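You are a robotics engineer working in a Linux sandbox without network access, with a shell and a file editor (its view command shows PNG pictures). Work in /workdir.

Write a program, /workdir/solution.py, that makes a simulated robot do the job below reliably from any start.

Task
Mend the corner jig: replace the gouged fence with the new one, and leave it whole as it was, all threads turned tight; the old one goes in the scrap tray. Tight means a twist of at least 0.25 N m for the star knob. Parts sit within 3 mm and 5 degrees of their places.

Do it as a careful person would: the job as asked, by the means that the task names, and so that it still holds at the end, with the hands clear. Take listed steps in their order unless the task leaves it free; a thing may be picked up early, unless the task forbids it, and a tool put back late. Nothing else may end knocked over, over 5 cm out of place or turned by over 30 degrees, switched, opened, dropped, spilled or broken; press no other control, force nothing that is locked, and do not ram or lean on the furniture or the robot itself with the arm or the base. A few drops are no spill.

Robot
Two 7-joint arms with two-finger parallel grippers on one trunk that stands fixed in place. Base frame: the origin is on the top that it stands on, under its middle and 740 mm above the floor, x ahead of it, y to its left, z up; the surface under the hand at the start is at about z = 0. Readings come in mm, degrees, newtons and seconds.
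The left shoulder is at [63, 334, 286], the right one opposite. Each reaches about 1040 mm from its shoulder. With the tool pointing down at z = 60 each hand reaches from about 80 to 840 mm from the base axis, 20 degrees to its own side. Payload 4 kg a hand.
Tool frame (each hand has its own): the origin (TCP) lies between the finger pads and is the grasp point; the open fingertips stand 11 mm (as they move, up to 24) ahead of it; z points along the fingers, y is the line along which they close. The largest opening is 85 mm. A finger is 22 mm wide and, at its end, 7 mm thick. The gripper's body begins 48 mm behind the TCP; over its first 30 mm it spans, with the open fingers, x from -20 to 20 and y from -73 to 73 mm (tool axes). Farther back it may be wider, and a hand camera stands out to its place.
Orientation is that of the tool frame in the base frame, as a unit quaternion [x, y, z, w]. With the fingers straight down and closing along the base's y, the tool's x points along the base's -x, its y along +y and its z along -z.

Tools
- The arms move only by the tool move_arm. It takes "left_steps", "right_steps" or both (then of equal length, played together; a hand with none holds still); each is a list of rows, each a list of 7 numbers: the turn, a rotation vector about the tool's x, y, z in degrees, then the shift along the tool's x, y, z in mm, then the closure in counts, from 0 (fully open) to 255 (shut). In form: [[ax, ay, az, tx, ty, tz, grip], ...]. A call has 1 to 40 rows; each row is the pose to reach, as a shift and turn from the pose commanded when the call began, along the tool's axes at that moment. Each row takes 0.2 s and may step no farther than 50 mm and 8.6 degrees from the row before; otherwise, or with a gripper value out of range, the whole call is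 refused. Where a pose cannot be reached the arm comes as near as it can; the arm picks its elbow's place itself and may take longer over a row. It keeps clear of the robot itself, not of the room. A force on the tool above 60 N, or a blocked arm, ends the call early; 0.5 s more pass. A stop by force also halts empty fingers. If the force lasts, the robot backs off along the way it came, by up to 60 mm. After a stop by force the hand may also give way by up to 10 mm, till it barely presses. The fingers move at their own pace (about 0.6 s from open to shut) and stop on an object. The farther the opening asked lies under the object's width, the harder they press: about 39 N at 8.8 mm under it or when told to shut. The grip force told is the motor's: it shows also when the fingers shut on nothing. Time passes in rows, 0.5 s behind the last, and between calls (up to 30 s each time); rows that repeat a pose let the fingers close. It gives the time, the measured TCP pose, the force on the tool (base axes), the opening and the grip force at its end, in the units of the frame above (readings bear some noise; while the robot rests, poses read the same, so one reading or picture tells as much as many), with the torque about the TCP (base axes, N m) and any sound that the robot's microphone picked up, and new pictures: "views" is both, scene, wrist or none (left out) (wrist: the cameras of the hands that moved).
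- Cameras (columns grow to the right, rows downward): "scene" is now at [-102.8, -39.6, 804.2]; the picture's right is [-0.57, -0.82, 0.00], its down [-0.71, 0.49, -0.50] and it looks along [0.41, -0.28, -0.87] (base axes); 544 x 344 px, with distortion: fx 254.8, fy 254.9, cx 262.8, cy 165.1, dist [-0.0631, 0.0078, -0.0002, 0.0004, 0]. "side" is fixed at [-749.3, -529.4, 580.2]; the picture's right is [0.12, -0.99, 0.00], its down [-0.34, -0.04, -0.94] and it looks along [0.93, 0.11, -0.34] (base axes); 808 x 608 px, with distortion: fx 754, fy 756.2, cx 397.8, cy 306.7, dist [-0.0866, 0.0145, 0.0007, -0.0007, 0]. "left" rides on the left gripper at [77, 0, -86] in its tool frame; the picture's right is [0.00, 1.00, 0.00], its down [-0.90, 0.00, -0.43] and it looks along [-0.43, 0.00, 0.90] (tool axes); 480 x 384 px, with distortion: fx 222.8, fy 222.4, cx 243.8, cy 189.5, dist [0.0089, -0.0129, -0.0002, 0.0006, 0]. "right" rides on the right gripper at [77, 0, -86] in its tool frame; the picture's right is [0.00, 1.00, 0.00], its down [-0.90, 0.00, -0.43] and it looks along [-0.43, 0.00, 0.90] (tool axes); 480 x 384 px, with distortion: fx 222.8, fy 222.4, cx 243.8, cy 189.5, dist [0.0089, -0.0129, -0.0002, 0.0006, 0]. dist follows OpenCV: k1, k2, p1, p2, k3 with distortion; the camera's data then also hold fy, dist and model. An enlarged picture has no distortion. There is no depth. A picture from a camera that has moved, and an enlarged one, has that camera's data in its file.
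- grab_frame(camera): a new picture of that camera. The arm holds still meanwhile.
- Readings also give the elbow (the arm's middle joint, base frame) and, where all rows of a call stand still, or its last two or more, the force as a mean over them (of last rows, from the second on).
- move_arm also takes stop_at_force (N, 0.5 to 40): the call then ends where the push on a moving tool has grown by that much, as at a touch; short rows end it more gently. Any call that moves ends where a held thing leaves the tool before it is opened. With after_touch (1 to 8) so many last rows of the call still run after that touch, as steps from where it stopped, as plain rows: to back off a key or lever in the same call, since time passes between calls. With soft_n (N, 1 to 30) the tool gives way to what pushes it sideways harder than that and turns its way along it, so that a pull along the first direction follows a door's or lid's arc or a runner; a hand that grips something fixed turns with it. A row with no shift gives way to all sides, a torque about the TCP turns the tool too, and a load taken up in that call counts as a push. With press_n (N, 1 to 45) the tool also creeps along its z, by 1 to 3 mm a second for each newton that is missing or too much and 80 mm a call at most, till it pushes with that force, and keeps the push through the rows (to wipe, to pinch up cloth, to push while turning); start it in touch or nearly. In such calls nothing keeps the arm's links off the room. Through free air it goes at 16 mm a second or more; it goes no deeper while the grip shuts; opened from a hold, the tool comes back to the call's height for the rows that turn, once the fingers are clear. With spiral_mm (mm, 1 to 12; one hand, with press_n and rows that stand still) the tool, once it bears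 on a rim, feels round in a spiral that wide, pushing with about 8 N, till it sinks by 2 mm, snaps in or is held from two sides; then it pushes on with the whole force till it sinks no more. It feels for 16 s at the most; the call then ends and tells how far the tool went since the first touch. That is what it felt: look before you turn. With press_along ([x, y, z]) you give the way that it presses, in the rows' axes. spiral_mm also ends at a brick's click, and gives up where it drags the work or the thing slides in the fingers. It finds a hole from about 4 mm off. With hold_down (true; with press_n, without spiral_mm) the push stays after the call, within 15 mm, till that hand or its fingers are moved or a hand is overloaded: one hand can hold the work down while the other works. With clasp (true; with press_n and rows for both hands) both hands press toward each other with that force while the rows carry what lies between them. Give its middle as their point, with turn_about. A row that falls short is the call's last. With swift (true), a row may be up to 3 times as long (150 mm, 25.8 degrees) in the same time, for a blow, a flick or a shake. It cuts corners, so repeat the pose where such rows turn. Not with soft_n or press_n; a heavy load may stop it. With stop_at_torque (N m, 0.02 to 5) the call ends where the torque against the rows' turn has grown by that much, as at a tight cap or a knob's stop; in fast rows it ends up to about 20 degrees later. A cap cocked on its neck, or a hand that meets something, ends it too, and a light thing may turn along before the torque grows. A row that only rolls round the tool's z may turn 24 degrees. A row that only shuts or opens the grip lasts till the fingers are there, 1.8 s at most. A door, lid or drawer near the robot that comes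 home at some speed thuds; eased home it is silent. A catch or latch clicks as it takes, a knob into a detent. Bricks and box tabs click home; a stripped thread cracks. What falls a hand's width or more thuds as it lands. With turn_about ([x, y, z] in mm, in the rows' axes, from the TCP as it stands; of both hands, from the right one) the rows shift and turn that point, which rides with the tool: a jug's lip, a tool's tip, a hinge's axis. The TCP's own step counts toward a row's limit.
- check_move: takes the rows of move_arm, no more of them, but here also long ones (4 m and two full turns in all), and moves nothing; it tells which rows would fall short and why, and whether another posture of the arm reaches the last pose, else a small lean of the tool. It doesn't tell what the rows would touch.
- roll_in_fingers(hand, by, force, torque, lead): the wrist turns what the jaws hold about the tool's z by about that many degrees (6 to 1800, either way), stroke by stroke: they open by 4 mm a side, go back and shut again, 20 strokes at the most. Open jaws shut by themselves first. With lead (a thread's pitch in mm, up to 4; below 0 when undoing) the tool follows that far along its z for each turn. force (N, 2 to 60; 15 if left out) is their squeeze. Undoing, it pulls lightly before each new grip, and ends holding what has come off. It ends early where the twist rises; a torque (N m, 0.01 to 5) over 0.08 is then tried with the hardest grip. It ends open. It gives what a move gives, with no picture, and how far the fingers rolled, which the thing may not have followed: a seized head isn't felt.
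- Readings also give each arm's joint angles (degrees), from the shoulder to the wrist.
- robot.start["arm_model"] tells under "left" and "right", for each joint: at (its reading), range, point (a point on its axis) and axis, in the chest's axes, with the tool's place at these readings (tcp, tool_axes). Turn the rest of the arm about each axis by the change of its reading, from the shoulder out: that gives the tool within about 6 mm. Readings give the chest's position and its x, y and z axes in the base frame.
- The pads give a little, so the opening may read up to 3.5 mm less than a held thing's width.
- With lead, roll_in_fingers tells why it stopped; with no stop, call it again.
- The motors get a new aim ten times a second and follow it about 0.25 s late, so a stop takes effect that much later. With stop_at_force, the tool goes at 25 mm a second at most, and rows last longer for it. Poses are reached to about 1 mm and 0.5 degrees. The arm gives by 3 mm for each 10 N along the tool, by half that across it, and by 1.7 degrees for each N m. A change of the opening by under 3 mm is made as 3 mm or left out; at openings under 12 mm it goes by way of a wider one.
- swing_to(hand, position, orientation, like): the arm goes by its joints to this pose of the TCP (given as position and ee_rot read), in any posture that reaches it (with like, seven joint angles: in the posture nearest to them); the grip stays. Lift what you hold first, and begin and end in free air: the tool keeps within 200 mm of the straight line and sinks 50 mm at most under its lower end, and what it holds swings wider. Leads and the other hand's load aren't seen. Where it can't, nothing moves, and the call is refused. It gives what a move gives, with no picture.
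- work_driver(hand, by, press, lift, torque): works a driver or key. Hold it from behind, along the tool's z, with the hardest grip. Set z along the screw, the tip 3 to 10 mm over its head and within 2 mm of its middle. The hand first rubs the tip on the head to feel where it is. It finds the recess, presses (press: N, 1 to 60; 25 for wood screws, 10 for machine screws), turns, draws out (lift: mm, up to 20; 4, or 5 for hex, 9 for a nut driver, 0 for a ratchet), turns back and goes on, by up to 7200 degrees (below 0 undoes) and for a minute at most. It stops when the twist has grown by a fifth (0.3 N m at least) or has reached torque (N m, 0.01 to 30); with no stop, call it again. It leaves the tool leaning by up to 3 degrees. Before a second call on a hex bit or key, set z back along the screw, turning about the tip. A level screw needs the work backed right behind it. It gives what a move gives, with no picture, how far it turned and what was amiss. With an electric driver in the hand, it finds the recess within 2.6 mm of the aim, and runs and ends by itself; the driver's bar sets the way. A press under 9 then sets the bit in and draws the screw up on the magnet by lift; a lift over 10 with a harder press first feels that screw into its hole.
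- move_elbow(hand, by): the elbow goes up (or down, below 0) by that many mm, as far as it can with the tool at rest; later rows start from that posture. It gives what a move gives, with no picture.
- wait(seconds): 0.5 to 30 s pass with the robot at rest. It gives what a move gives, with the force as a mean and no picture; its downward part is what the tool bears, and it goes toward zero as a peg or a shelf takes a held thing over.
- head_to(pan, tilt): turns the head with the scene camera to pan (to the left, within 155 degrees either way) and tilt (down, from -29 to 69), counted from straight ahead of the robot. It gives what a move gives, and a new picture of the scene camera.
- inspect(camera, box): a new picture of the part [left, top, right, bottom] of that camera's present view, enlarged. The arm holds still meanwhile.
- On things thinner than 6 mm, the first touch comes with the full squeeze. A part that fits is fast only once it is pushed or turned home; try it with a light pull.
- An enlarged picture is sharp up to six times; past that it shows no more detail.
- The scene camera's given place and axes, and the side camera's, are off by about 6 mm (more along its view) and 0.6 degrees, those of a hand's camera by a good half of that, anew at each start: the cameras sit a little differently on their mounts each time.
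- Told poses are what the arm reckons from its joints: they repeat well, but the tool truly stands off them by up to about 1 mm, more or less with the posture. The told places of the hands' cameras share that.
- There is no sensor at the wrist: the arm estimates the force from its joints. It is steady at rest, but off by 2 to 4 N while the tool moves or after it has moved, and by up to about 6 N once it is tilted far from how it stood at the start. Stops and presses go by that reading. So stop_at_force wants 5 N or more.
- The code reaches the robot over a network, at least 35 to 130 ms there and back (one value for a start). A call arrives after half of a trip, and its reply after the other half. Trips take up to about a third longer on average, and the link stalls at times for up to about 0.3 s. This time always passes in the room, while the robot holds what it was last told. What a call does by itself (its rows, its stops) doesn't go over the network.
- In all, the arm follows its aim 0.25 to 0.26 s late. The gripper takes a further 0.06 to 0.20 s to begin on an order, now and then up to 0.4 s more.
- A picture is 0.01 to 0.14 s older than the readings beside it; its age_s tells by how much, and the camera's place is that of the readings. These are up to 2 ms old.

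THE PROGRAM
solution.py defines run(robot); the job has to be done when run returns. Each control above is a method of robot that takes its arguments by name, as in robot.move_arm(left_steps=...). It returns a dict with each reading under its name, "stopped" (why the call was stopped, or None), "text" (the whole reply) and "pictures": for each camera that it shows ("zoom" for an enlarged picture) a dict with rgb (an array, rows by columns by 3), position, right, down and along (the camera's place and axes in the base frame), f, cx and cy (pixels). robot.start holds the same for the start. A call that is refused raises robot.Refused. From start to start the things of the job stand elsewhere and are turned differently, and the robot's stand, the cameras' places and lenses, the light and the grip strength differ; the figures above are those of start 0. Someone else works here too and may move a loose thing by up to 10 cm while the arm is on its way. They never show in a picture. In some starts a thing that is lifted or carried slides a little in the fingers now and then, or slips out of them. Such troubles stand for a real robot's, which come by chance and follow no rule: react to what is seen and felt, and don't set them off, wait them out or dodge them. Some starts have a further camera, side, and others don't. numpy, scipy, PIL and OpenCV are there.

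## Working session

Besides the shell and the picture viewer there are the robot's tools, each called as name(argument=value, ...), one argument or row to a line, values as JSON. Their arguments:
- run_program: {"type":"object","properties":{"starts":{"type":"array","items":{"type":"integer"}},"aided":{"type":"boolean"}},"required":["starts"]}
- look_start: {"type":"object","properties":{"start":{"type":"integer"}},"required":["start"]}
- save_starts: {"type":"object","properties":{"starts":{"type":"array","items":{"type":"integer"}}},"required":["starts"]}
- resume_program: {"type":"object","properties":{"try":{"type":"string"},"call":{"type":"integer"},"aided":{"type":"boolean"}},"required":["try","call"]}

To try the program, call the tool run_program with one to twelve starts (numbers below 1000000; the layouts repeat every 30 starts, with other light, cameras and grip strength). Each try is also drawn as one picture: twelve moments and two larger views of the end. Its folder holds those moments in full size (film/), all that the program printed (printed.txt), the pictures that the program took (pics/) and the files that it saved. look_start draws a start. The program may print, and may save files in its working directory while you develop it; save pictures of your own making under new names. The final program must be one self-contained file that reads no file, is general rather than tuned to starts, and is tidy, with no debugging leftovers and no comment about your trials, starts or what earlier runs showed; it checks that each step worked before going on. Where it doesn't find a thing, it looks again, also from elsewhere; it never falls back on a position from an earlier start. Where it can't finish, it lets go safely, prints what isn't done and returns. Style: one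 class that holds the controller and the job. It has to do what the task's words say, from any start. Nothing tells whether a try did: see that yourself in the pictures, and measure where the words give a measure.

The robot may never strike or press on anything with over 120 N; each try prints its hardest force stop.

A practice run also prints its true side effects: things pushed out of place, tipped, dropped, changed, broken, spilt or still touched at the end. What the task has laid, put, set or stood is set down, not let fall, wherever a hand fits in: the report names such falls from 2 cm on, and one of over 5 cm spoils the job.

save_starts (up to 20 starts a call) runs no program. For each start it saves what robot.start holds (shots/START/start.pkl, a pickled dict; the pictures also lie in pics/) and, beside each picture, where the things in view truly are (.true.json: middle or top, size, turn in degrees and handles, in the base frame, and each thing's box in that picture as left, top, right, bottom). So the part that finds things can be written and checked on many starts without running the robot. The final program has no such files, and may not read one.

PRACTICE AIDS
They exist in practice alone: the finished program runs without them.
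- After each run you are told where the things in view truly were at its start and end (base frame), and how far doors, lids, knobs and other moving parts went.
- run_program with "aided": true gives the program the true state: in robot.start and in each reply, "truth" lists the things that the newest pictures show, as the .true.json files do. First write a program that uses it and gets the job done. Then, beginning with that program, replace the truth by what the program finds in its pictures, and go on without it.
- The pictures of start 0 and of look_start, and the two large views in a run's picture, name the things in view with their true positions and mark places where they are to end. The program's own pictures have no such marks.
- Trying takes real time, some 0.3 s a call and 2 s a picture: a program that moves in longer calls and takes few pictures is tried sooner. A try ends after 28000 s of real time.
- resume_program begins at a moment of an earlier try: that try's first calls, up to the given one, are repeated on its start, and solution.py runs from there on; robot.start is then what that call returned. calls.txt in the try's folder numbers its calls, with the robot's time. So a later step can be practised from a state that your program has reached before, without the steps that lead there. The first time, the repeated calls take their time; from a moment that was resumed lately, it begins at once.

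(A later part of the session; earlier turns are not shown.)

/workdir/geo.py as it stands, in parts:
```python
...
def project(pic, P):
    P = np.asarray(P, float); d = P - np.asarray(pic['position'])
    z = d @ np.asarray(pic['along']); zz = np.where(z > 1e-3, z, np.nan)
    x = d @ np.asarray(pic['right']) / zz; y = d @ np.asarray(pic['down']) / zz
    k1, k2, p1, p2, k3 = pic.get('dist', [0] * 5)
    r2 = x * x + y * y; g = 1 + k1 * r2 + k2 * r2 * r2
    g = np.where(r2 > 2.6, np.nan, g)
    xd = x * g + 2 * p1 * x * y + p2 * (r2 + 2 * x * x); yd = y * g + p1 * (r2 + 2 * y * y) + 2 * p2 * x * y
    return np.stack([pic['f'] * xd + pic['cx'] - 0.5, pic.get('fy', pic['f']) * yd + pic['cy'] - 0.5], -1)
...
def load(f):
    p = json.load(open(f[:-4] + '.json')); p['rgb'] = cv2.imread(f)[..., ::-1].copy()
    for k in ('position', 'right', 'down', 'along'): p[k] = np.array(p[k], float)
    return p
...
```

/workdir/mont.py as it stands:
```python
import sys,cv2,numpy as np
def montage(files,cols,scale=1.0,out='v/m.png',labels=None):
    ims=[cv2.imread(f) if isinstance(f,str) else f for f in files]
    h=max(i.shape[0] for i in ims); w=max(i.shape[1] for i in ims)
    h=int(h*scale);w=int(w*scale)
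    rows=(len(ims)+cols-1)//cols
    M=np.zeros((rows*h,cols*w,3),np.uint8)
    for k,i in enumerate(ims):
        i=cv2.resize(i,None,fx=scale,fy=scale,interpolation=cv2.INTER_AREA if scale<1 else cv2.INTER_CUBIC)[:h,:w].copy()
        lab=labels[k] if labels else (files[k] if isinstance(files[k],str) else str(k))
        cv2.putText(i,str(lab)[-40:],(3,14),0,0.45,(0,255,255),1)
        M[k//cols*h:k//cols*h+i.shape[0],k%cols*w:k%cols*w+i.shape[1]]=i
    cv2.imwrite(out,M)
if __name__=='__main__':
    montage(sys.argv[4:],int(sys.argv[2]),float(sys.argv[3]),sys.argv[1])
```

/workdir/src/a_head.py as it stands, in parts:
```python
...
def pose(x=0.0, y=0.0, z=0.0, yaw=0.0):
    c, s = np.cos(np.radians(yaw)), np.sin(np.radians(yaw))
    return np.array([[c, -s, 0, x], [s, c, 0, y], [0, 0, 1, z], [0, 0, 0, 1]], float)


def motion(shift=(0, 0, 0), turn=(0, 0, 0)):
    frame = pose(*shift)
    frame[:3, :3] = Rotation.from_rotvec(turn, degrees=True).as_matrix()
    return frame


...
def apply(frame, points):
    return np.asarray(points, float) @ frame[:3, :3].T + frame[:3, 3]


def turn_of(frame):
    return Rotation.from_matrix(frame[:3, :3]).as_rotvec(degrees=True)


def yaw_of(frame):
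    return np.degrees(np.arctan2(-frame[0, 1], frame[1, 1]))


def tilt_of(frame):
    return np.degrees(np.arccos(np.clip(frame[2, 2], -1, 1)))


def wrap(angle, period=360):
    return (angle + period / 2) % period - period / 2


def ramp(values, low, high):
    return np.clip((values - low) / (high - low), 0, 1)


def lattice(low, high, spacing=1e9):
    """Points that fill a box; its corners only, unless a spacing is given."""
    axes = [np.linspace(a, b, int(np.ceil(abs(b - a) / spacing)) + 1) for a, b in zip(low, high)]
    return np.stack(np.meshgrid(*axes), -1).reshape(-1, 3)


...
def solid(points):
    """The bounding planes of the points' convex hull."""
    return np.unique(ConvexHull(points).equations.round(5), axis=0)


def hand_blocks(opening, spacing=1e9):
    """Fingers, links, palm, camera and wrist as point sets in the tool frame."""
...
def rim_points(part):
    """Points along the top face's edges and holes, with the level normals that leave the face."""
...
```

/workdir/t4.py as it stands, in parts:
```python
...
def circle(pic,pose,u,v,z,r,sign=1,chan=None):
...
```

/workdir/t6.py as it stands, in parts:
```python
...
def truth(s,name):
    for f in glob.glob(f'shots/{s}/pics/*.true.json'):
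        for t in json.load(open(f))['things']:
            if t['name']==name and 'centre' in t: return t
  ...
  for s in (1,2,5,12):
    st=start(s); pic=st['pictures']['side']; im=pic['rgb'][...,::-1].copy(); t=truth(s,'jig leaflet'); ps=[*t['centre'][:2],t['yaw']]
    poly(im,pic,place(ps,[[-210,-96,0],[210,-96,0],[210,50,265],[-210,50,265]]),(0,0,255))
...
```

View /workdir/v/m1.png

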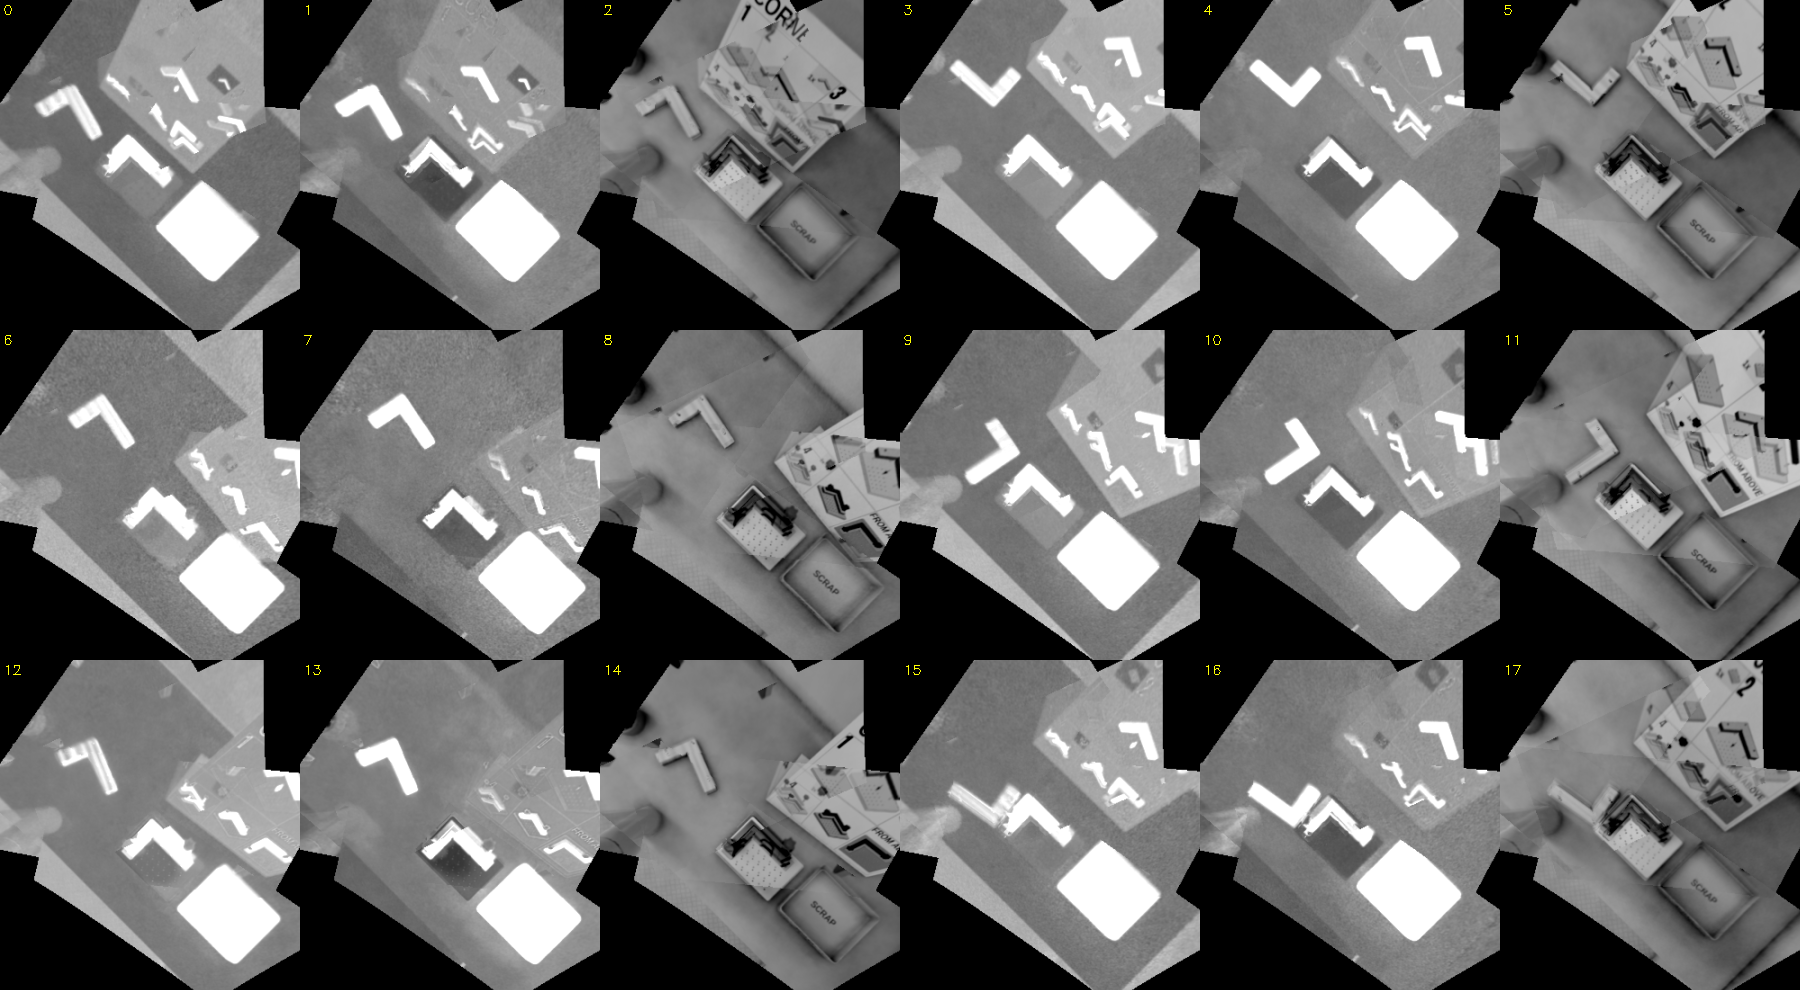

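```bash
cd /workdir && cat > src/b_class.py <<'E'
class JigMender:
    """Controller and job. A step that cannot be finished raises RuntimeError."""

    def __init__(self, robot):
        self.robot = robot
        self.state = robot.start
        self.aim = self.tool()
        self.opening = FULL_OPEN
        self.mount_fix = np.eye(4)
        self.bench_tone = np.zeros(2)
        self.map_xy = np.stack(np.meshgrid(np.arange(-60, 900, 3.0), np.arange(-880, 200, 3.0)), -1)
        self.bench = None
        self.leaflet = None
        self.at = {}
        self.held = None
        self.in_hand = None
        self.chance = np.random.default_rng(0)

    def tool(self, hand='right'):
        frame = pose(*self.state[hand + '_position'])
        frame[:3, :3] = Rotation.from_quat(self.state[hand + '_ee_rot']).as_matrix()
        return frame

    def width(self):
        return self.state['right_gripper_width']

E
cat > src/c_vision.py <<'E'
    # ---------------------------------------------------------------- pictures

    def capture(self):
        """A wrist picture with its camera, its colour ratios and the pixels that the hand leaves clear."""
        picture = self.robot.grab_frame(camera='right')['pictures']['right']
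        told = pose(*picture['position'])
        axes = np.column_stack([picture[key] for key in ('right', 'down', 'along')])
        told[:3, :3] = Rotation.from_matrix(axes).as_matrix()
        rgb = np.asarray(picture['rgb'], np.float32)
        logs = np.log(cv2.GaussianBlur(rgb, (0, 0), 0.8) + 4)
        view = dict(told=told, eye=told @ self.mount_fix, rgb=rgb, light=logs[..., 1],
                    chroma=logs[..., :2] - logs[..., 1:], dist=picture['dist'],
                    focal=np.array([picture['f'], picture['fy']]),
                    centre=np.array([picture['cx'], picture['cy']]) - 0.5)
        clear = np.ones(rgb.shape[:2], np.uint8)
        for block in hand_blocks(self.width(), 10)[:9]:
            pixels = self.project(view, apply(self.tool(), block))
            pixels = pixels[pixels[:, 0] > -1e4]
            if len(pixels) > 2:
                cv2.fillConvexPoly(clear, cv2.convexHull(pixels.astype(np.int32)), 0)
        view['clear'] = cv2.erode(clear, np.ones((7, 7)), borderValue=0).astype(np.float32)
        return view

    @staticmethod
    def project(view, points, eye=None):
        """Pixels of base-frame points; far outside the picture for points outside the lens's field."""
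        local = apply(inv(view['eye'] if eye is None else eye), points)
        depth = np.maximum(local[..., 2], 1e-3)
        x, y = local[..., 0] / depth, local[..., 1] / depth
        k1, k2, p1, p2, _ = view['dist']
        r2 = x * x + y * y
        gain = 1 + r2 * (k1 + k2 * r2)
        bent = np.stack([x * gain + 2 * p1 * x * y + p2 * (r2 + 2 * x * x),
                         y * gain + 2 * p2 * x * y + p1 * (r2 + 2 * y * y)], -1)
        return np.where((r2 < 3.5)[..., None], bent * view['focal'] + view['centre'], -2e4)

    @staticmethod
    def sample(image, pixels):
        pixels = pixels.astype(np.float32)
        return cv2.remap(image.astype(np.float32), pixels[..., 0], pixels[..., 1], cv2.INTER_LINEAR)

    def tint(self, view, name):
        """How well each pixel has the named colour, from 0 to 1, judged against the bench."""
        red, yellow = np.moveaxis(view['chroma'] - self.bench_tone, -1, 0)
        light = view['light'] - np.percentile(view['light'][view['clear'] > 0], 65)
        if name == 'red':
            return ramp(red, 0.55, 0.95)
        if name == 'yellow':
            return ramp(yellow, 0.8, 1.2) * ramp(red, 0.8, 0.6)
        if name == 'wood':
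            return ramp(yellow, 0.1, 0.24) * ramp(yellow, 1.1, 0.85) * ramp(red, 0.75, 0.55) * ramp(light, -1.3, -0.9)
        if name == 'black':
            return ramp(light, -0.35, -0.75) * ramp(red, 0.5, 0.3)
        if name == 'paper':
            return ramp(red, 0.03, 0.07) * ramp(yellow, -0.01, 0.03) * ramp(yellow, 0.9, 0.7)
        return ramp(abs(red), 0.06, 0.03) * ramp(abs(yellow), 0.12, 0.07) * ramp(light, -1.0, -0.7)

    def learn_bench_tone(self, views):
        """The bench is the commonest colour; taking it as the reference removes the camera's cast."""
        tones = np.concatenate([cv2.blur(view['chroma'], (7, 7))[view['clear'] > 0] for view in views])
        counts, reds, yellows = np.histogram2d(*tones.T, bins=100, range=[(-0.5, 0.5)] * 2)
        i, j = np.unravel_index(ndimage.gaussian_filter(counts, 1.5).argmax(), counts.shape)
        self.bench_tone = np.array([reds[i], yellows[j]]) + 0.005

    def tint_map(self, views, name, z):
        """The colour on a level plane, seen from above: 1 there, -1 not there, 0 not seen."""
        points = np.dstack([self.map_xy, np.full(self.map_xy.shape[:2], z)])
        total, weight = 0, 0
        for view in views:
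            pixels = self.project(view, points)
            seen = self.sample(view['clear'], pixels)
            if self.leaflet is not None:
                seen *= ~self.behind_leaflet(view['eye'][:3, 3], points)
            total += seen * (2 * self.sample(self.tint(view, name), pixels) - 1)
            weight += seen
        return (total / np.maximum(weight, 1)).astype(np.float32)

    def behind_leaflet(self, eye, points):
        enter, leave = np.zeros(points.shape[:-1]), np.ones(points.shape[:-1])
        for plane in solid(apply(self.leaflet, LEAFLET)):
            rate = (points - eye) @ plane[:3] + 1e-9
            crossing = (5 - plane[3] - eye @ plane[:3]) / rate
            enter = np.where(rate < 0, np.maximum(enter, crossing), enter)
            leave = np.where(rate > 0, np.minimum(leave, crossing), leave)
        return enter < leave

    # ---------------------------------------------------------------- finding things

    @staticmethod
    def outside(boxes, frame, xy):
        """How far points on the bench lie outside a footprint; below zero inside it."""
        u, v = np.moveaxis((xy - frame[:2, 3]) @ frame[:2, :2], -1, 0)
        return np.min([np.max([u0 - u, u - u1, v0 - v, v - v1], 0) for u0, v0, u1, v1 in boxes], 0)

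    def stencil(self, boxes, yaw):
        half = int(np.hypot(*np.abs(boxes).reshape(-1, 2).max(0)) / 3) + 8
        offsets = np.arange(-half, half + 1) * 3.0
        return self.outside(boxes, pose(yaw=yaw), np.stack(np.meshgrid(offsets, offsets), -1))

    def match_footprint(self, evidence, boxes, yaws):
        """The best place and turn of a footprint on a tint map, and its score (1 at best)."""
        best = (-1, None)
        for yaw in yaws:
            distance = self.stencil(boxes, yaw)
            inside, ring = distance < -1, (distance > 2) & (distance < 14)
            kernel = (0.6 * inside / inside.sum() - 0.4 * ring / ring.sum()).astype(np.float32)
            _, score, _, (i, j) = cv2.minMaxLoc(cv2.filter2D(evidence, -1, kernel, borderType=cv2.BORDER_CONSTANT))
            if score > best[0]:
                best = (score, pose(*self.map_xy[j, i], 0, yaw))
        return best

    def find_leaflet(self, views):
        """The standing leaflet, by the outline of its sloping face; None if there is none."""
        strip = [(-210, -96, 210, -40)]
        _, guess = self.match_footprint(self.tint_map(views, 'paper', 0), strip, range(-180, 180, 6))
        slope = LEAFLET[1] - LEAFLET[0]
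        up = slope / norm(slope)
        bottom = np.linspace((-200, -96, 0), (200, -96, 0), 40)
        side = np.linspace(10, norm(slope) - 10, 20)[:, None] * up
        border = np.r_[bottom, LEAFLET[0] + side, LEAFLET[3] + side]
        inward = np.repeat([up, (1, 0, 0), (-1, 0, 0)], [40, 20, 20], 0)
        pairs = np.stack([border + 7 * inward, border - 7 * inward])
        papers = [cv2.GaussianBlur(self.tint(view, 'paper'), (0, 0), 2) for view in views]

        def contrast(frame):
            total = 0
            for view, paper in zip(views, papers):
                pixels = self.project(view, apply(frame, pairs))
                paper_in, paper_out = self.sample(paper, pixels)
                total += (paper_in - paper_out) @ self.sample(view['clear'], pixels).min(0)
            return total

        flipped = guess @ pose(0, -136, 0, 180)
        best = max([guess, flipped], key=contrast)
        for size in np.geomspace(30, 2, 25):
            tries = self.chance.normal(size=(25, 3)) * (size, size / 2, size / 6)
            best = max([best] + [best @ pose(u, v, 0, yaw) for u, v, yaw in tries], key=contrast)
        return best if contrast(best) > 20 else None

    def edge_marks(self, view, part, frame, reach):
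        """Where the picture shows the part's rim: model points, found pixels and directions across."""
        points, normals = rim_points(part)
        world, outward = apply(frame, points), normals @ frame[:3, :3].T
        pixels = self.project(view, world)
        along = self.project(view, world + np.cross(frame[:3, 2], outward)) - pixels
        across = along[:, ::-1] * (1, -1) / (norm(along, axis=1, keepdims=True) + 1e-9)
        scale = ((self.project(view, world + outward) - pixels) * across).sum(1)
        across *= np.sign(scale)[:, None]
        wall = ((self.project(view, world - part['height'] * frame[:3, 2]) - pixels) * across).sum(1)
        limit = np.clip(reach * abs(scale), 2, 30)
        steps = np.arange(-limit.max() - 4, limit.max() + 4.1, 0.5)
        lines = pixels[:, None] + steps[:, None] * across[:, None]
        slope = norm(ndimage.gaussian_filter1d(self.sample(view['rgb'], lines), 2, axis=1, order=1), axis=2)
        colour = self.sample(self.tint(view, part['tint']), lines)
        drop = np.roll(colour, 5, 1) - np.roll(colour, -5, 1)
        peak = (slope >= np.roll(slope, 1, 1)) & (slope >= np.roll(slope, -1, 1))
        usable = peak & (drop > 0.3) & (abs(steps) <= limit[:, None]) & (self.sample(view['clear'], lines) > 0.99)
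        score = np.where(usable, slope * drop, 0)
        best = score.argmax(1).clip(1, len(steps) - 2)
        row = np.arange(len(points))
        before, middle, after = (slope[row, best + k] for k in (-1, 0, 1))
        offset = steps[best] + 0.25 * (before - after) / np.minimum(before - 2 * middle + after, -1e-6)
        shown = (wall < 0.5) & (self.sample(view['clear'], pixels[None])[0] > 0.99)
        found = shown & (score[row, best] > 0.5)
        return points[found], (pixels + offset[:, None] * across)[found], across[found], shown.sum()

    def fit_outline(self, views, part, guess, spread, reaches=(10, 5, 2.5, 1.5)):
        """Refine a part's pose on its edges, within six spreads (shifts, turns) in its own axes.

        Gives the pose and the share of the rim in view that lies on an edge of the picture.
        """
        pivot = pose(*rim_points(part)[0].mean(0))
        change = np.zeros(6)

        def moved(change):
            return guess @ pivot @ motion(change[:3], change[3:]) @ inv(pivot)

        def misses(change):
            frame = moved(change)
            return np.concatenate([((self.project(view, apply(frame, points)) - pixels) * across).sum(1)
                                   for view, (points, pixels, across, _) in zip(views, marks)])

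        for reach in reaches:
            marks = [self.edge_marks(view, part, moved(change), reach) for view in views]
            weights = np.ones(sum(len(mark[0]) for mark in marks))
            for _ in range(4):
                change = least_squares(lambda c: np.r_[weights * misses(c), c / spread], change, method='lm').x
                weights = 1 / np.hypot(1, misses(change) / (0.3 * reach))
        shown = sum(mark[3] for mark in marks)
        return moved(change), (abs(misses(change)) < 1.2).sum() / max(shown, 20)

    def grid_marks(self, view, guess):
        """The plate's holes in a picture, as plate points and pixels; the guess settles which is which."""
        offsets = np.arange(-210, 210, 0.7)
        uv = np.stack(np.meshgrid(offsets, offsets), -1)
        pixels = self.project(view, apply(guess, np.dstack([uv, np.full(uv.shape[:2], PLATE_TOP)])))
        grey = cv2.GaussianBlur(self.sample(view['rgb'][..., 1], pixels), (0, 0), 1)
        clear = self.sample(view['clear'], pixels)
        dip = 1 - cv2.GaussianBlur(grey, (0, 0), 1.5) / (cv2.GaussianBlur(grey, (0, 0), 6) + 1)
        x, y = np.meshgrid(np.arange(-9, 10), np.arange(-9, 10))
        radius = np.hypot(x, y)
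        ring, disc = abs(radius - 8.3) < 0.7, radius < 7.5
        dots = []
        for j, i in np.argwhere((dip > 0.12) & (dip == cv2.dilate(dip, np.ones((11, 11))))):
            window = np.s_[j - 9:j + 10, i - 9:i + 10]
            patch = grey[window]
            if patch.shape != radius.shape or clear[window].min() < 0.99:
                continue
            ground = np.median(patch[ring])
            if patch[ring].min() > 0.72 * ground > patch[9, 9] * 1.1:
                ink = disc * np.maximum(0.8 * ground + 0.2 * patch[9, 9] - patch, 0)
                dots.append(uv[j, i] + 0.7 * np.array([(ink * x).sum(), (ink * y).sum()]) / ink.sum())
        dots = np.reshape(dots, (-1, 2))
        links = (dots[:, None] - dots).reshape(-1, 2) @ (1, 1j)
        links = links[abs(abs(links) - 25) < 2.5]
        if len(links) < 8:
            return GRID[:0], dots[:0]
        square = dots @ pose(yaw=np.degrees(np.angle((links ** 4).sum())) / 4)[:2, :2]
        phase = np.angle(np.exp(2j * np.pi / 25 * (square - GRID[0, :2])).sum(0)) * 25 / (2 * np.pi)
        shifts = sorted(phase + 25 * lattice((-5, -5, 0), (5, 5, 0), 1)[:, :2], key=norm)
        gaps = max((norm(square[:, None] - shift - GRID[:, :2], axis=2) for shift in shifts),
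                   key=lambda gaps: (gaps < 4).sum())
        dot, hole = np.nonzero(gaps < 4)
        return GRID[hole], self.project(view, apply(guess, np.c_[dots[dot], np.full(len(dot), PLATE_TOP)]))

    def fit_grid(self, views, guess, calibrate=False):
        """The plate's pose by its holes, or None. Each view may carry a small pose error of the arm,
        which is taken out of it; with calibrate, the camera's seat on the hand is found as well."""
        sightings = [(view, *self.grid_marks(view, guess)) for view in views]
        sightings = [sighting for sighting in sightings if len(sighting[1]) >= 8]
        if len(sightings) < (3 if calibrate else 1):
            return None
        seat_spread = np.repeat([3.5, 0.35], 3) if calibrate else np.full(6, 1e-4)
        spread = np.r_[[100, 100, 30], seat_spread, np.tile(np.repeat([0.4, 0.06], 3), len(sightings))]

        def unpack(scaled):
            change = scaled * spread
            fix = self.mount_fix @ motion(change[3:6], change[6:9])
            eyes = [view['told'] @ fix @ motion(error[:3], error[3:])
                    for (view, _, _), error in zip(sightings, change[9:].reshape(-1, 6))]
            return guess @ pose(change[0], change[1], 0, change[2]), fix, eyes

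        def misses(scaled):
            plate, _, eyes = unpack(scaled)
            return np.concatenate([(self.project(view, apply(plate, holes), eye) - pixels).ravel()
                                   for (view, holes, pixels), eye in zip(sightings, eyes)])

        scaled = np.zeros(len(spread))
        weights = 1.0
        for _ in range(3):
            scaled = least_squares(lambda s: np.r_[weights * misses(s) / 0.2, s], scaled, method='lm').x
            weights = 1 / np.hypot(1, misses(scaled) / 0.4)
        if np.median(abs(misses(scaled))) > 0.5:
            return None
        plate, self.mount_fix, eyes = unpack(scaled)
        for (view, _, _), eye in zip(sightings, eyes):
            view['eye'] = eye
        return plate

E
cat > off.py <<'E'
"""offline harness"""
import glob, json, pickle, time, sys
src=''.join(open(f).read() for f in sorted(glob.glob('/workdir/src/[a-y]_*.py')))
exec(compile(src,'core','exec'))
from geo import load
from mont import montage
np.set_printoptions(suppress=True,linewidth=200,precision=2)
MOUNT=np.eye(4); MOUNT[:3,3]=(77,0,-86); a=np.arcsin(0.4305); MOUNT[:3,:3]=np.c_[(0,1,0),(-np.cos(a),0,-np.sin(a)),(-np.sin(a),0,np.cos(a))]
class Fake:
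    start=dict(right_position=[400,-400,300],right_ee_rot=[0,1,0,0],right_gripper_width=85.3)
    def grab_frame(s,camera): return dict(pictures=dict(right=s.pic))
def new(): return JigMender(Fake())
def getview(m,f,w=85.3):
    p=load(f); m.robot.pic=p
    E=np.eye(4); E[:3,3]=p['position']; E[:3,:3]=np.c_[p['right'],p['down'],p['along']]
    T=E@inv(MOUNT); m.state=dict(right_position=T[:3,3],right_ee_rot=Rotation.from_matrix(T[:3,:3]).as_quat(),right_gripper_width=w)
    return m.capture()
def six(T): return np.r_[T[:3,3],yaw_of(T),tilt_of(T)].round(2)
def draw(m,view,items,scale=2,marks=None):
    im=cv2.resize(np.uint8(view['rgb'][...,::-1]),None,fx=scale,fy=scale,interpolation=cv2.INTER_CUBIC)
    for part,T in items:
        P=apply(T,rim_points(part)[0] if isinstance(part,dict) else part)
        for u,v in m.project(view,P):
            if abs(u)<2000: cv2.circle(im,(int((u+.5)*scale),int((v+.5)*scale)),1 if not isinstance(part,dict) else 0,(0,255,0),-1)
    if marks is not None:
        for u,v in marks: cv2.circle(im,(int((u+.5)*scale),int((v+.5)*scale)),1,(255,0,0),-1)
    return im
E
cat > t9.py <<'E'
from off import *
for s in open('v/sets.txt').read().split():
    T={t['name']:t for t in pickle.load(open(s+'/truth.pkl','rb')) if 'centre' in t}
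    m=new(); t0=time.time(); V=[getview(m,f) for f in sorted(glob.glob(s+'/pics/*_right.png'))[1:]]
    m.learn_bench_tone(V[:4]); 
    m.leaflet=m.find_leaflet(V[:4]); t1=time.time()
    def err(F,name,c=(0,0)):
        t=T[name]; return np.r_[apply(F,(*c,0))[:2]-t['centre'][:2],wrap(yaw_of(F)-t['yaw'])].round(1)
    out=[s[9:],m.bench_tone,'leaf',err(m.leaflet,'jig leaflet')]
    sc,bar=m.match_footprint(m.tint_map(V[:4],'red',45),BAR['boxes'],range(0,360,5)); out+=['bar',round(sc,2),err(bar,'jig plate')]
    pl=m.fit_grid(V[4:],bar,True); out+=['plate',err(pl,'jig plate'),np.r_[m.mount_fix[:3,3],turn_of(m.mount_fix)]]
    for v in V[:4]: v['eye']=v['told']@m.mount_fix
    sc,f=m.match_footprint(m.tint_map(V[:4],'wood',18),FENCE['boxes'],range(0,360,5))
    f2,q=m.fit_outline(V[:4],FENCE,f,np.array([20,20,.5,.1,.1,10])); out+=['\n     fence',round(sc,2),err(f,'new fence',(-7.5,2.5)),err(f2,'new fence',(-7.5,2.5)),round(q,2)]
    sc,f=m.match_footprint(m.tint_map(V[:4],'yellow',25),TRAY['boxes'],range(-90,90,5))
    f2,q=m.fit_outline(V[:4],TRAY,f,np.array([20,20,.5,.1,.1,10])); out+=['tray',round(sc,2),err(f,'scrap tray'),err(f2,'scrap tray'),round(q,2)]
    out+=[[len(m.grid_marks(v,pl)[0]) for v in V], round(t1-t0,1), round(time.time()-t1,1)]
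    print(*out)
E
python3 t9.py
```

```text
start1 [-0.02  0.07] leaf [-325.2  -66.5  162.4] bar 0.46 [-1. -3.  0.] plate [0.5 0.6 0.1] [ 2.38  0.21  4.68 -0.2  -0.27  0.06] 
     fence 0.24 [ 220.9 -188.3   20. ] [ 220.5 -182.8   17. ] 0.2 tray 0.87 [3. 1. 0.] [2.9 0.3 0.2] 0.94 [0, 24, 5, 0, 20, 24, 24, 24, 24] 0.8 5.6
start13 [0.01 0.08] leaf [-563.   189.9   44. ] bar 0.7 [ 0. -1.  0.] plate [-0.3  0.7  0.1] [-0.88 -0.48 -0.78  0.07 -0.04  0.05] 
     fence 0.25 [ 239.5 -288.9  135. ] [ 242.  -291.9  136.4] 0.21 tray 0.94 [4. 0. 0.] [-0.6  0.8  0.2] 0.95 [24, 21, 0, 0, 20, 24, 24, 24, 24] 0.7 5.8
start14 [0.02 0.11] leaf [-529.8  300.1   27.3] bar 0.71 [-1.  3.  0.] plate [ 0.5 -0.3 -0.4] [-0.44 -1.79  1.39  0.53 -0.03  0.19] 
     fence 0.24 [ 680.1  -63.5 -141. ] [ 687.   -66.1 -149.6] 0.69 tray 0.91 [ 0. -5.  0.] [ 0.8 -2.8 -0.4] 0.92 [24, 24, 6, 0, 20, 22, 24, 24, 24] 0.7 5.3
start2 [-0.02  0.07] leaf [-409.5  153.4    5.2] bar 0.69 [ 2. -3.  0.] plate [ 0.1 -0.2 -0. ] [ 0.36 -0.28 -1.47 -0.11 -0.12 -0.01] 
     fence 0.21 [ 168.5 -336.9  177. ] [ 169.3 -338.   178.3] 0.25 tray 0.9 [3. 1. 0.] [ 1.3 -0.5 -0. ] 0.97 [24, 24, 6, 0, 20, 24, 24, 24, 24] 0.8 5.5
start22 [0.01 0.06] leaf [-404.1  370.5   -3.1] bar 0.7 [ 3. -1.  0.] plate [-0.1  0.6  0.2] [ 0.62 -0.19  2.88  0.38  0.08  0.27] 
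     fence 0.36 [ 597.2 -162.2  -23. ] [ 597.9 -163.8  -26.9] 0.43 tray 0.92 [4. 0. 0.] [ 0.2  0.8 -0. ] 0.97 [24, 21, 0, 0, 20, 24, 24, 24, 24] 0.8 6.2
start23 [0.03 0.08] leaf [-440.4  226.   123.1] bar 0.62 [-1. -3.  0.] plate [0.3 0.1 0.1] [-1.63  1.89 -5.66  0.09 -0.06 -0.  ] 
     fence 0.24 [-19.7 -32.1 -88. ] [-28.  -21.3 -90.5] 0.28 tray 0.91 [3. 1. 0.] [ 0.8 -0.6 -0.1] 0.92 [24, 24, 6, 0, 20, 24, 24, 24, 24] 0.8 5.6
start3 [-0.02  0.07] leaf [-242.3  167.    20. ] bar 0.54 [-1. -3.  0.] plate [1.1 0.  0.1] [-2.87 -0.87  1.09  0.01 -0.26 -0.01] 
     fence 0.29 [  0.3 -12.7  -5. ] [0.3 0.2 0.1] 0.92 tray 0.88 [ 6. -2.  0.] [ 3.6 -1.3  0.1] 0.97 [24, 24, 6, 0, 20, 24, 24, 24, 24] 0.8 5.8
start4 [-0.02  0.04] leaf [-205.4   -6.5    5.8] bar 0.45 [ 2. -3.  0.] plate [ 0.3  0.  -0. ] [ 2.75 -2.61 -0.18 -0.13 -0.04  0.13] 
     fence 0.53 [-2.4 -3.7  1. ] [-0.5  0.8  0.1] 0.9 tray 0.92 [ 3. -2.  0.] [ 1.7 -0.8 -0.1] 0.98 [24, 24, 4, 0, 20, 22, 24, 24, 24] 0.8 5.5
start5 [-0.01  0.06] leaf [-380.1  301.5  119.6] bar 0.69 [-1. -3.  0.] plate [-1.3  0.7 -0. ] [-0.82  2.81  2.43  0.26  0.43 -0.06] 
     fence 0.21 [ 162.5 -304.9   57. ] [ 163.5 -307.1   58.7] 0.24 tray 0.94 [3. 1. 0.] [-1.7  0.8 -0. ] 0.99 [20, 24, 0, 0, 20, 24, 24, 24, 23] 0.7 5.7
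start7 [0.05 0.12] leaf [-461.7   19.7  150.3] bar 0.46 [-3. -4.  0.] plate [0.2 0.1 0. ] [-1.58  1.92 -0.62 -0.06 -0.04 -0.02] 
     fence 0.44 [636.8 -73.1  -4. ] [637.4 -73.7  -5.1] 0.31 tray 0.92 [ 4. -3.  0.] [ 0.2 -0.1 -0.1] 0.95 [24, 21, 0, 0, 20, 24, 24, 24, 24] 0.7 6.1
start8 [0.05 0.08] leaf [-115.  -105.5   10.2] bar 0.35 [ 0. -7.  0.] plate [0.8 0.4 0. ] [-0.09  0.5   0.26 -0.19  0.28  0.17] 
     fence 0.48 [-2.6 -5.3  4. ] [1.1 0.8 0.5] 0.9 tray 0.92 [4. 0. 0.] [ 2.1  1.5 -0.1] 0.97 [24, 21, 0, 0, 20, 24, 24, 24, 24] 0.7 6.1
start9 [0.02 0.06] leaf [-323.4 -243.6 -159.1] bar 0.4 [2. 0. 0.] plate [-0.2  0.1  0.1] [-0.75 -1.7   3.58  0.09  0.24  0.17] 
     fence 0.42 [2.7 4.7 1. ] [-0.8  0.2  0.3] 0.85 tray 0.86 [3. 1. 0.] [ 1.7 -0.1  0.4] 0.95 [0, 24, 6, 0, 20, 24, 23, 24, 24] 0.8 5.4
```

```bash
cd /workdir && cat > t10.py <<'E'
from off import *
ims=[]
for s in [open('v/sets.txt').read().split()[i] for i in (0,1,7,9)]:
    m=new(); V=[getview(m,f) for f in sorted(glob.glob(s+'/pics/*_right.png'))[1:5]]
    m.learn_bench_tone(V)
    for n,z in (('paper',0),('bench',0),('red',45),('wood',18)):
        ims.append(np.uint8(127+127*m.tint_map(V,n,z))[::-1,:,None].repeat(3,2))
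    ims.append(np.uint8(255*m.tint(V[1],'paper')*(.5+.5*V[1]['clear']))[...,None].repeat(3,2))
montage(ims,5,0.8,'v/m1.png')
E
python3 t10.py
```

```text
(no output)
```

View /workdir/v/m1.png

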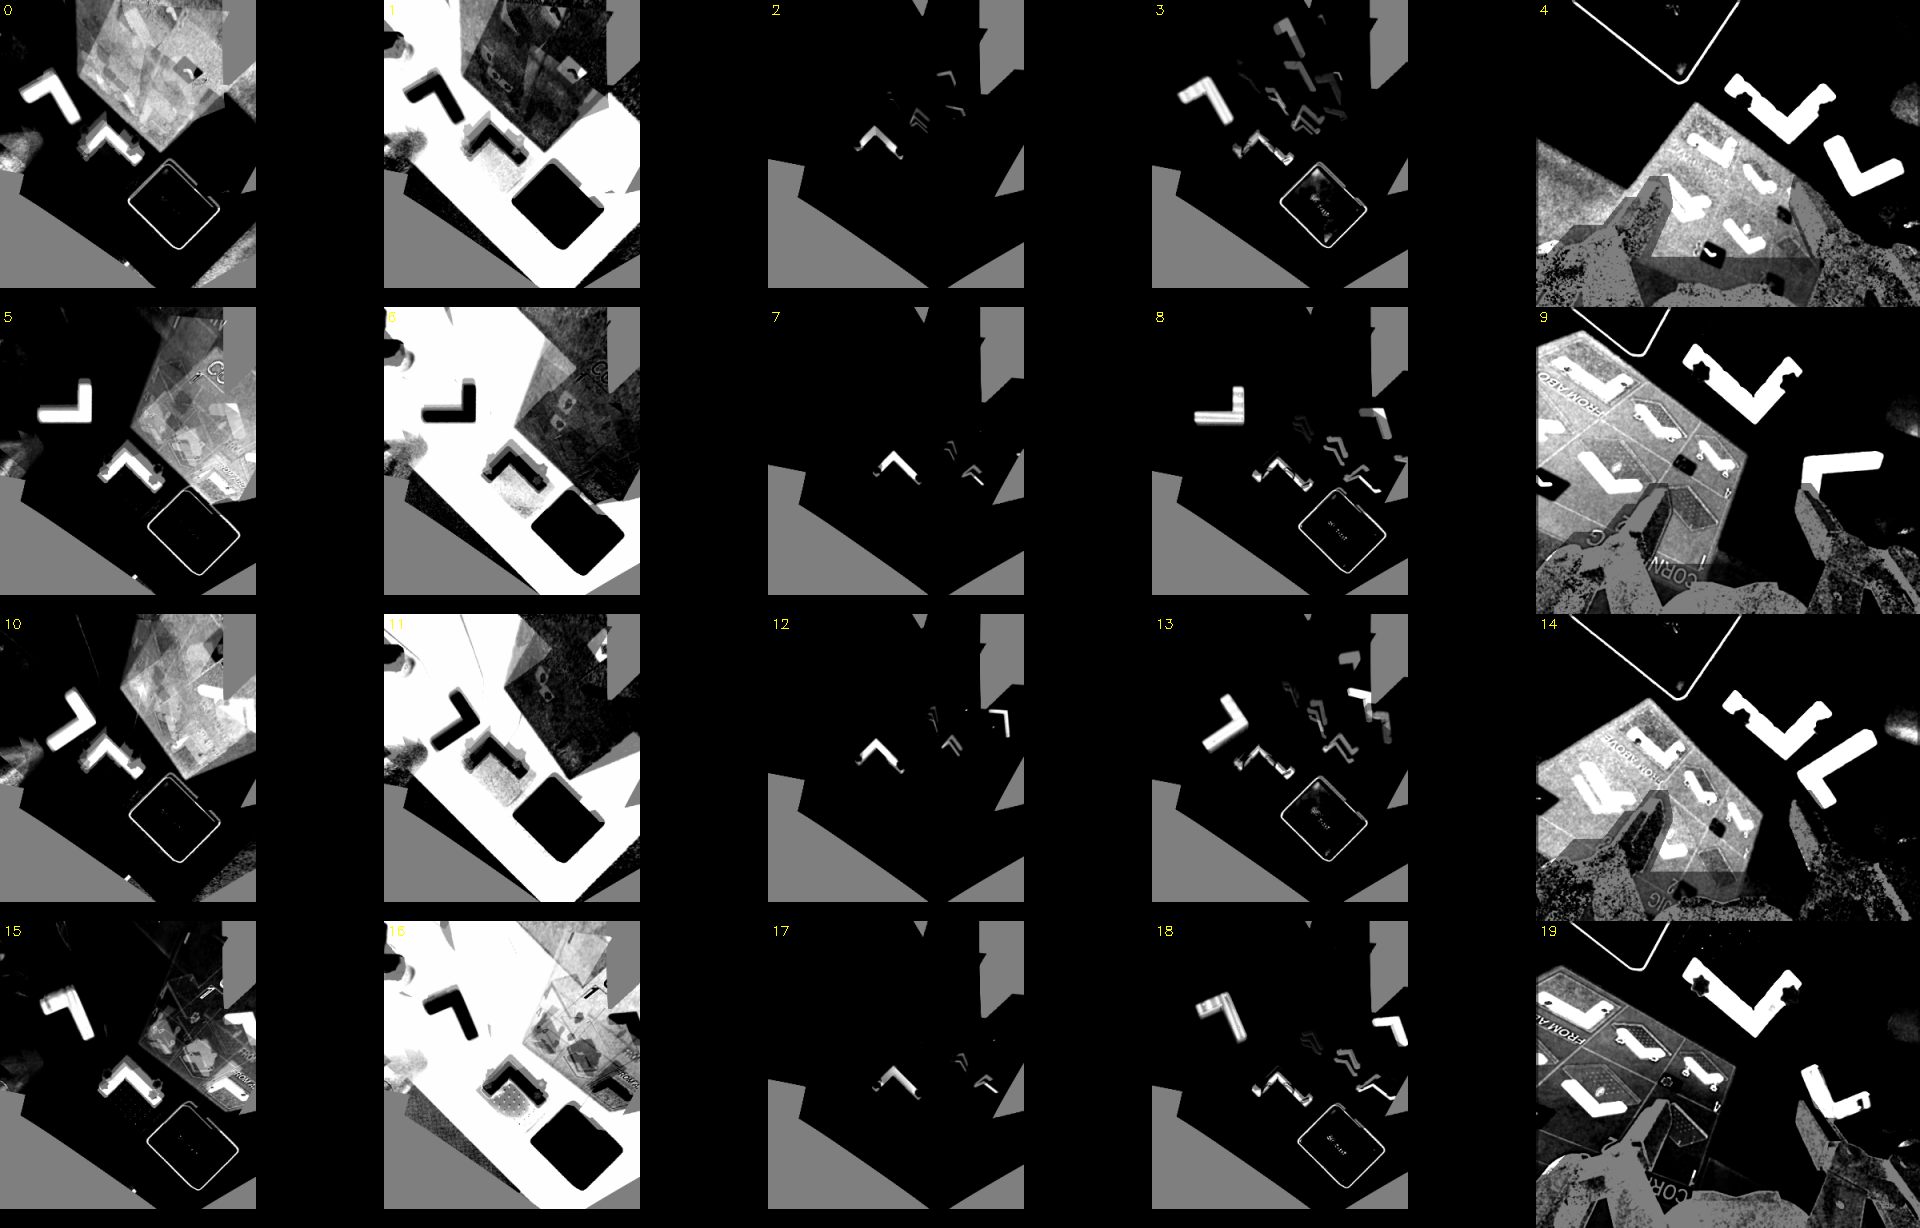

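```bash
cd /workdir && cat > t11.py <<'E'
from off import *
rows=[]
for s in open('v/sets.txt').read().split():
    T={t['name']:t for t in pickle.load(open(s+'/truth.pkl','rb')) if 'centre' in t}
    F=lambda n,c=(0,0): pose(*T[n]['centre'][:2],0,T[n]['yaw'])@pose(-c[0],-c[1])
    m=new(); V=[getview(m,f) for f in sorted(glob.glob(s+'/pics/*_right.png'))[1:]]
    up=(LEAFLET[1]-LEAFLET[0]); up/=norm(up)
    sets=dict(bench=apply(F('jig plate'),lattice((-100,-190,0),(300,-130,0),10)),
      bench2=apply(F('jig plate'),lattice((-350,50,0),(-250,250,0),10)),
      floor=apply(F('jig plate'),lattice((0,-300,0),(300,-250,0),10)),
      paper=apply(F('jig leaflet'),np.array([(u,-96,0)+up*k for u in range(-190,190,10) for k in range(10,200,10)])),
      wood=apply(F('new fence',(-7.5,2.5)),lattice((-90,40,18),(75,60,18),4)),
      old=apply(F('jig plate'),lattice((-73,-40,35),(-63,30,35),2)),
      bar=apply(F('jig plate'),lattice((-90,53,45),(10,63,45),4)),
      plate=apply(F('jig plate'),lattice((-40,-70,17),(110,10,17),7)),
      tray=apply(F('scrap tray'),lattice((-90,-70,4),(90,70,4),10)))
    for k,v in enumerate(V):
        for n,P in sets.items():
            if n=='wood' and k not in(2,3): continue
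            if n=='bench2' and k not in(2,3): continue
            px=m.project(v,P)[None]; ok=m.sample(v['clear'],px)[0]>.99
            if ok.mean()>.4: rows.append((s,k,n,np.median(m.sample(v['rgb'],px)[0][ok],0)))
pickle.dump(rows,open('v/col.pkl','wb'))
E
python3 t11.py; cat > t12.py <<'E'
import pickle,numpy as np
np.set_printoptions(suppress=True,linewidth=200,precision=2)
rows=pickle.load(open('v/col.pkl','rb'))
for name,f in [('log',lambda v:np.log(v+4))]+[(f'c{c} p{p}',lambda v,c=c,p=p:np.log(v+4)-np.log(1-(v/c)**p)/p) for c,p in((290,1),(270,2),(262,2),(262,3),(260,4),(258,6),(265,4))]:
    out={}
    for s in set(r[0] for r in rows):
        ch=lambda v:f(v)[:2]-f(v)[1:]
        ref=np.median([ch(r[3]) for r in rows if r[0]==s and r[2].startswith('bench') and r[1]<4],0)
        for r in rows:
            if r[0]==s: out.setdefault(r[2],[]).append(ch(r[3])-ref)
    print(name)
    for k in sorted(out):
        if k!='bench2': print('   ',k.ljust(6),*np.percentile(out[k],[0,5,50,95,100],axis=0).T)
E
python3 t12.py
```

```text
log
    bar    [0.62 0.9  1.23 1.29 1.3 ] [0.06 0.1  0.2  0.24 0.26]
    bench  [-0.01 -0.01 -0.    0.    0.  ] [-0.04 -0.03 -0.01  0.    0.01]
    floor  [0.05 0.05 0.06 0.07 0.07] [-0.07 -0.06 -0.03 -0.02 -0.02]
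    old    [0.21 0.23 0.25 0.48 1.17] [0.24 0.27 0.37 0.44 0.51]
    paper  [0.04 0.04 0.05 0.06 0.06] [-0.02 -0.02  0.02  0.03  0.04]
    plate  [-0.04  0.01  0.03  0.04  0.04] [-0.09 -0.07 -0.03 -0.02 -0.01]
    tray   [0.23 0.23 0.24 0.27 0.28] [1.12 1.16 1.32 1.49 1.51]
    wood   [0.05 0.1  0.13 0.14 0.14] [0.19 0.2  0.22 0.25 0.26]
c290 p1
    bar    [1.65 1.67 1.91 2.62 2.9 ] [0.07 0.1  0.19 0.24 0.25]
    bench  [-0.03 -0.02 -0.    0.    0.01] [-0.06 -0.05 -0.01  0.01  0.01]
    floor  [0.11 0.11 0.12 0.15 0.16] [-0.1  -0.09 -0.05 -0.04 -0.04]
    old    [0.27 0.3  0.35 0.61 1.29] [0.26 0.31 0.39 0.48 0.49]
    paper  [0.09 0.1  0.13 0.22 0.23] [0.02 0.03 0.09 0.18 0.22]
    plate  [-0.08  0.04  0.07  0.12  0.16] [-0.13 -0.1  -0.04  0.01  0.07]
    tray   [0.42 0.45 0.55 0.65 0.71] [1.58 1.62 1.79 1.97 2.03]
    wood   [0.28 0.29 0.43 0.59 0.64] [0.44 0.45 0.52 0.79 0.92]
c270 p2
    bar    [1.35 1.37 1.45 1.92 2.17] [0.07 0.09 0.18 0.24 0.25]
    bench  [-0.02 -0.01 -0.    0.    0.01] [-0.05 -0.04 -0.01  0.01  0.01]
    floor  [0.07 0.08 0.08 0.1  0.11] [-0.08 -0.07 -0.04 -0.03 -0.02]
    old    [0.22 0.25 0.28 0.49 1.18] [0.24 0.26 0.35 0.42 0.46]
    paper  [0.07 0.07 0.09 0.15 0.17] [0.01 0.02 0.06 0.12 0.16]
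    plate  [-0.05  0.03  0.05  0.09  0.14] [-0.08 -0.06 -0.03  0.02  0.06]
    tray   [0.32 0.33 0.38 0.44 0.49] [1.27 1.28 1.45 1.6  1.62]
    wood   [0.2  0.2  0.3  0.47 0.48] [0.32 0.32 0.36 0.55 0.66]
c262 p2
    bar    [1.36 1.38 1.48 2.21 2.49] [0.07 0.08 0.18 0.24 0.24]
    bench  [-0.02 -0.01 -0.    0.    0.01] [-0.05 -0.04 -0.01  0.01  0.01]
    floor  [0.08 0.08 0.09 0.11 0.11] [-0.08 -0.07 -0.04 -0.03 -0.03]
    old    [0.22 0.25 0.28 0.5  1.18] [0.24 0.26 0.35 0.42 0.46]
    paper  [0.07 0.08 0.09 0.17 0.2 ] [0.01 0.02 0.06 0.14 0.2 ]
    plate  [-0.04  0.02  0.05  0.12  0.22] [-0.08 -0.06 -0.03  0.05  0.21]
    tray   [0.32 0.34 0.39 0.47 0.53] [1.27 1.29 1.46 1.61 1.62]
    wood   [0.2  0.21 0.32 0.61 0.62] [0.32 0.33 0.37 0.6  0.75]
c262 p3
    bar    [1.22 1.3  1.33 1.69 1.93] [0.06 0.09 0.19 0.24 0.25]
    bench  [-0.02 -0.01 -0.    0.    0.  ] [-0.04 -0.04 -0.01  0.    0.01]
    floor  [0.06 0.07 0.07 0.09 0.09] [-0.07 -0.06 -0.03 -0.02 -0.02]
    old    [0.22 0.23 0.26 0.48 1.17] [0.23 0.26 0.35 0.42 0.48]
    paper  [0.06 0.06 0.07 0.12 0.14] [-0.    0.01  0.05  0.09  0.13]
    plate  [-0.04  0.02  0.04  0.08  0.15] [-0.07 -0.06 -0.03  0.01  0.12]
    tray   [0.29 0.29 0.32 0.36 0.4 ] [1.18 1.2  1.36 1.52 1.54]
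    wood   [0.17 0.17 0.24 0.41 0.44] [0.27 0.27 0.3  0.45 0.54]
c260 p4
    bar    [1.06 1.26 1.29 1.51 1.74] [0.06 0.09 0.2  0.24 0.26]
    bench  [-0.01 -0.01 -0.    0.    0.  ] [-0.04 -0.03 -0.01  0.    0.01]
    floor  [0.06 0.06 0.07 0.08 0.08] [-0.07 -0.06 -0.03 -0.02 -0.02]
    old    [0.21 0.23 0.25 0.48 1.17] [0.23 0.26 0.36 0.43 0.5 ]
    paper  [0.05 0.05 0.07 0.1  0.12] [-0.01 -0.    0.04  0.07  0.1 ]
    plate  [-0.03  0.02  0.03  0.06  0.13] [-0.07 -0.06 -0.02  0.    0.11]
    tray   [0.26 0.27 0.29 0.32 0.34] [1.15 1.17 1.34 1.5  1.52]
    wood   [0.16 0.16 0.2  0.37 0.37] [0.24 0.24 0.27 0.38 0.45]
c258 p6
    bar    [0.89 1.22 1.25 1.32 1.54] [0.06 0.1  0.2  0.24 0.26]
    bench  [-0.01 -0.01 -0.    0.    0.  ] [-0.04 -0.03 -0.01  0.    0.01]
    floor  [0.05 0.06 0.06 0.08 0.08] [-0.07 -0.06 -0.03 -0.02 -0.02]
    old    [0.21 0.23 0.25 0.48 1.17] [0.24 0.27 0.36 0.43 0.51]
    paper  [0.04 0.05 0.06 0.08 0.09] [-0.02 -0.01  0.03  0.05  0.07]
    plate  [-0.03  0.02  0.03  0.05  0.11] [-0.07 -0.06 -0.03 -0.01  0.09]
    tray   [0.25 0.25 0.26 0.27 0.29] [1.12 1.16 1.32 1.5  1.51]
    wood   [0.14 0.15 0.17 0.29 0.32] [0.21 0.22 0.25 0.31 0.36]
c265 p4
    bar    [0.99 1.25 1.28 1.41 1.6 ] [0.06 0.09 0.2  0.24 0.26]
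    bench  [-0.01 -0.01 -0.    0.    0.  ] [-0.04 -0.03 -0.01  0.    0.01]
    floor  [0.06 0.06 0.07 0.08 0.08] [-0.07 -0.06 -0.03 -0.02 -0.02]
    old    [0.21 0.23 0.25 0.48 1.17] [0.24 0.26 0.36 0.43 0.5 ]
    paper  [0.05 0.05 0.06 0.09 0.11] [-0.01 -0.    0.04  0.06  0.09]
    plate  [-0.04  0.02  0.03  0.06  0.09] [-0.07 -0.06 -0.03 -0.01  0.03]
    tray   [0.26 0.27 0.28 0.31 0.33] [1.14 1.17 1.34 1.5  1.52]
    wood   [0.16 0.16 0.2  0.3  0.31] [0.23 0.24 0.27 0.36 0.42]
```

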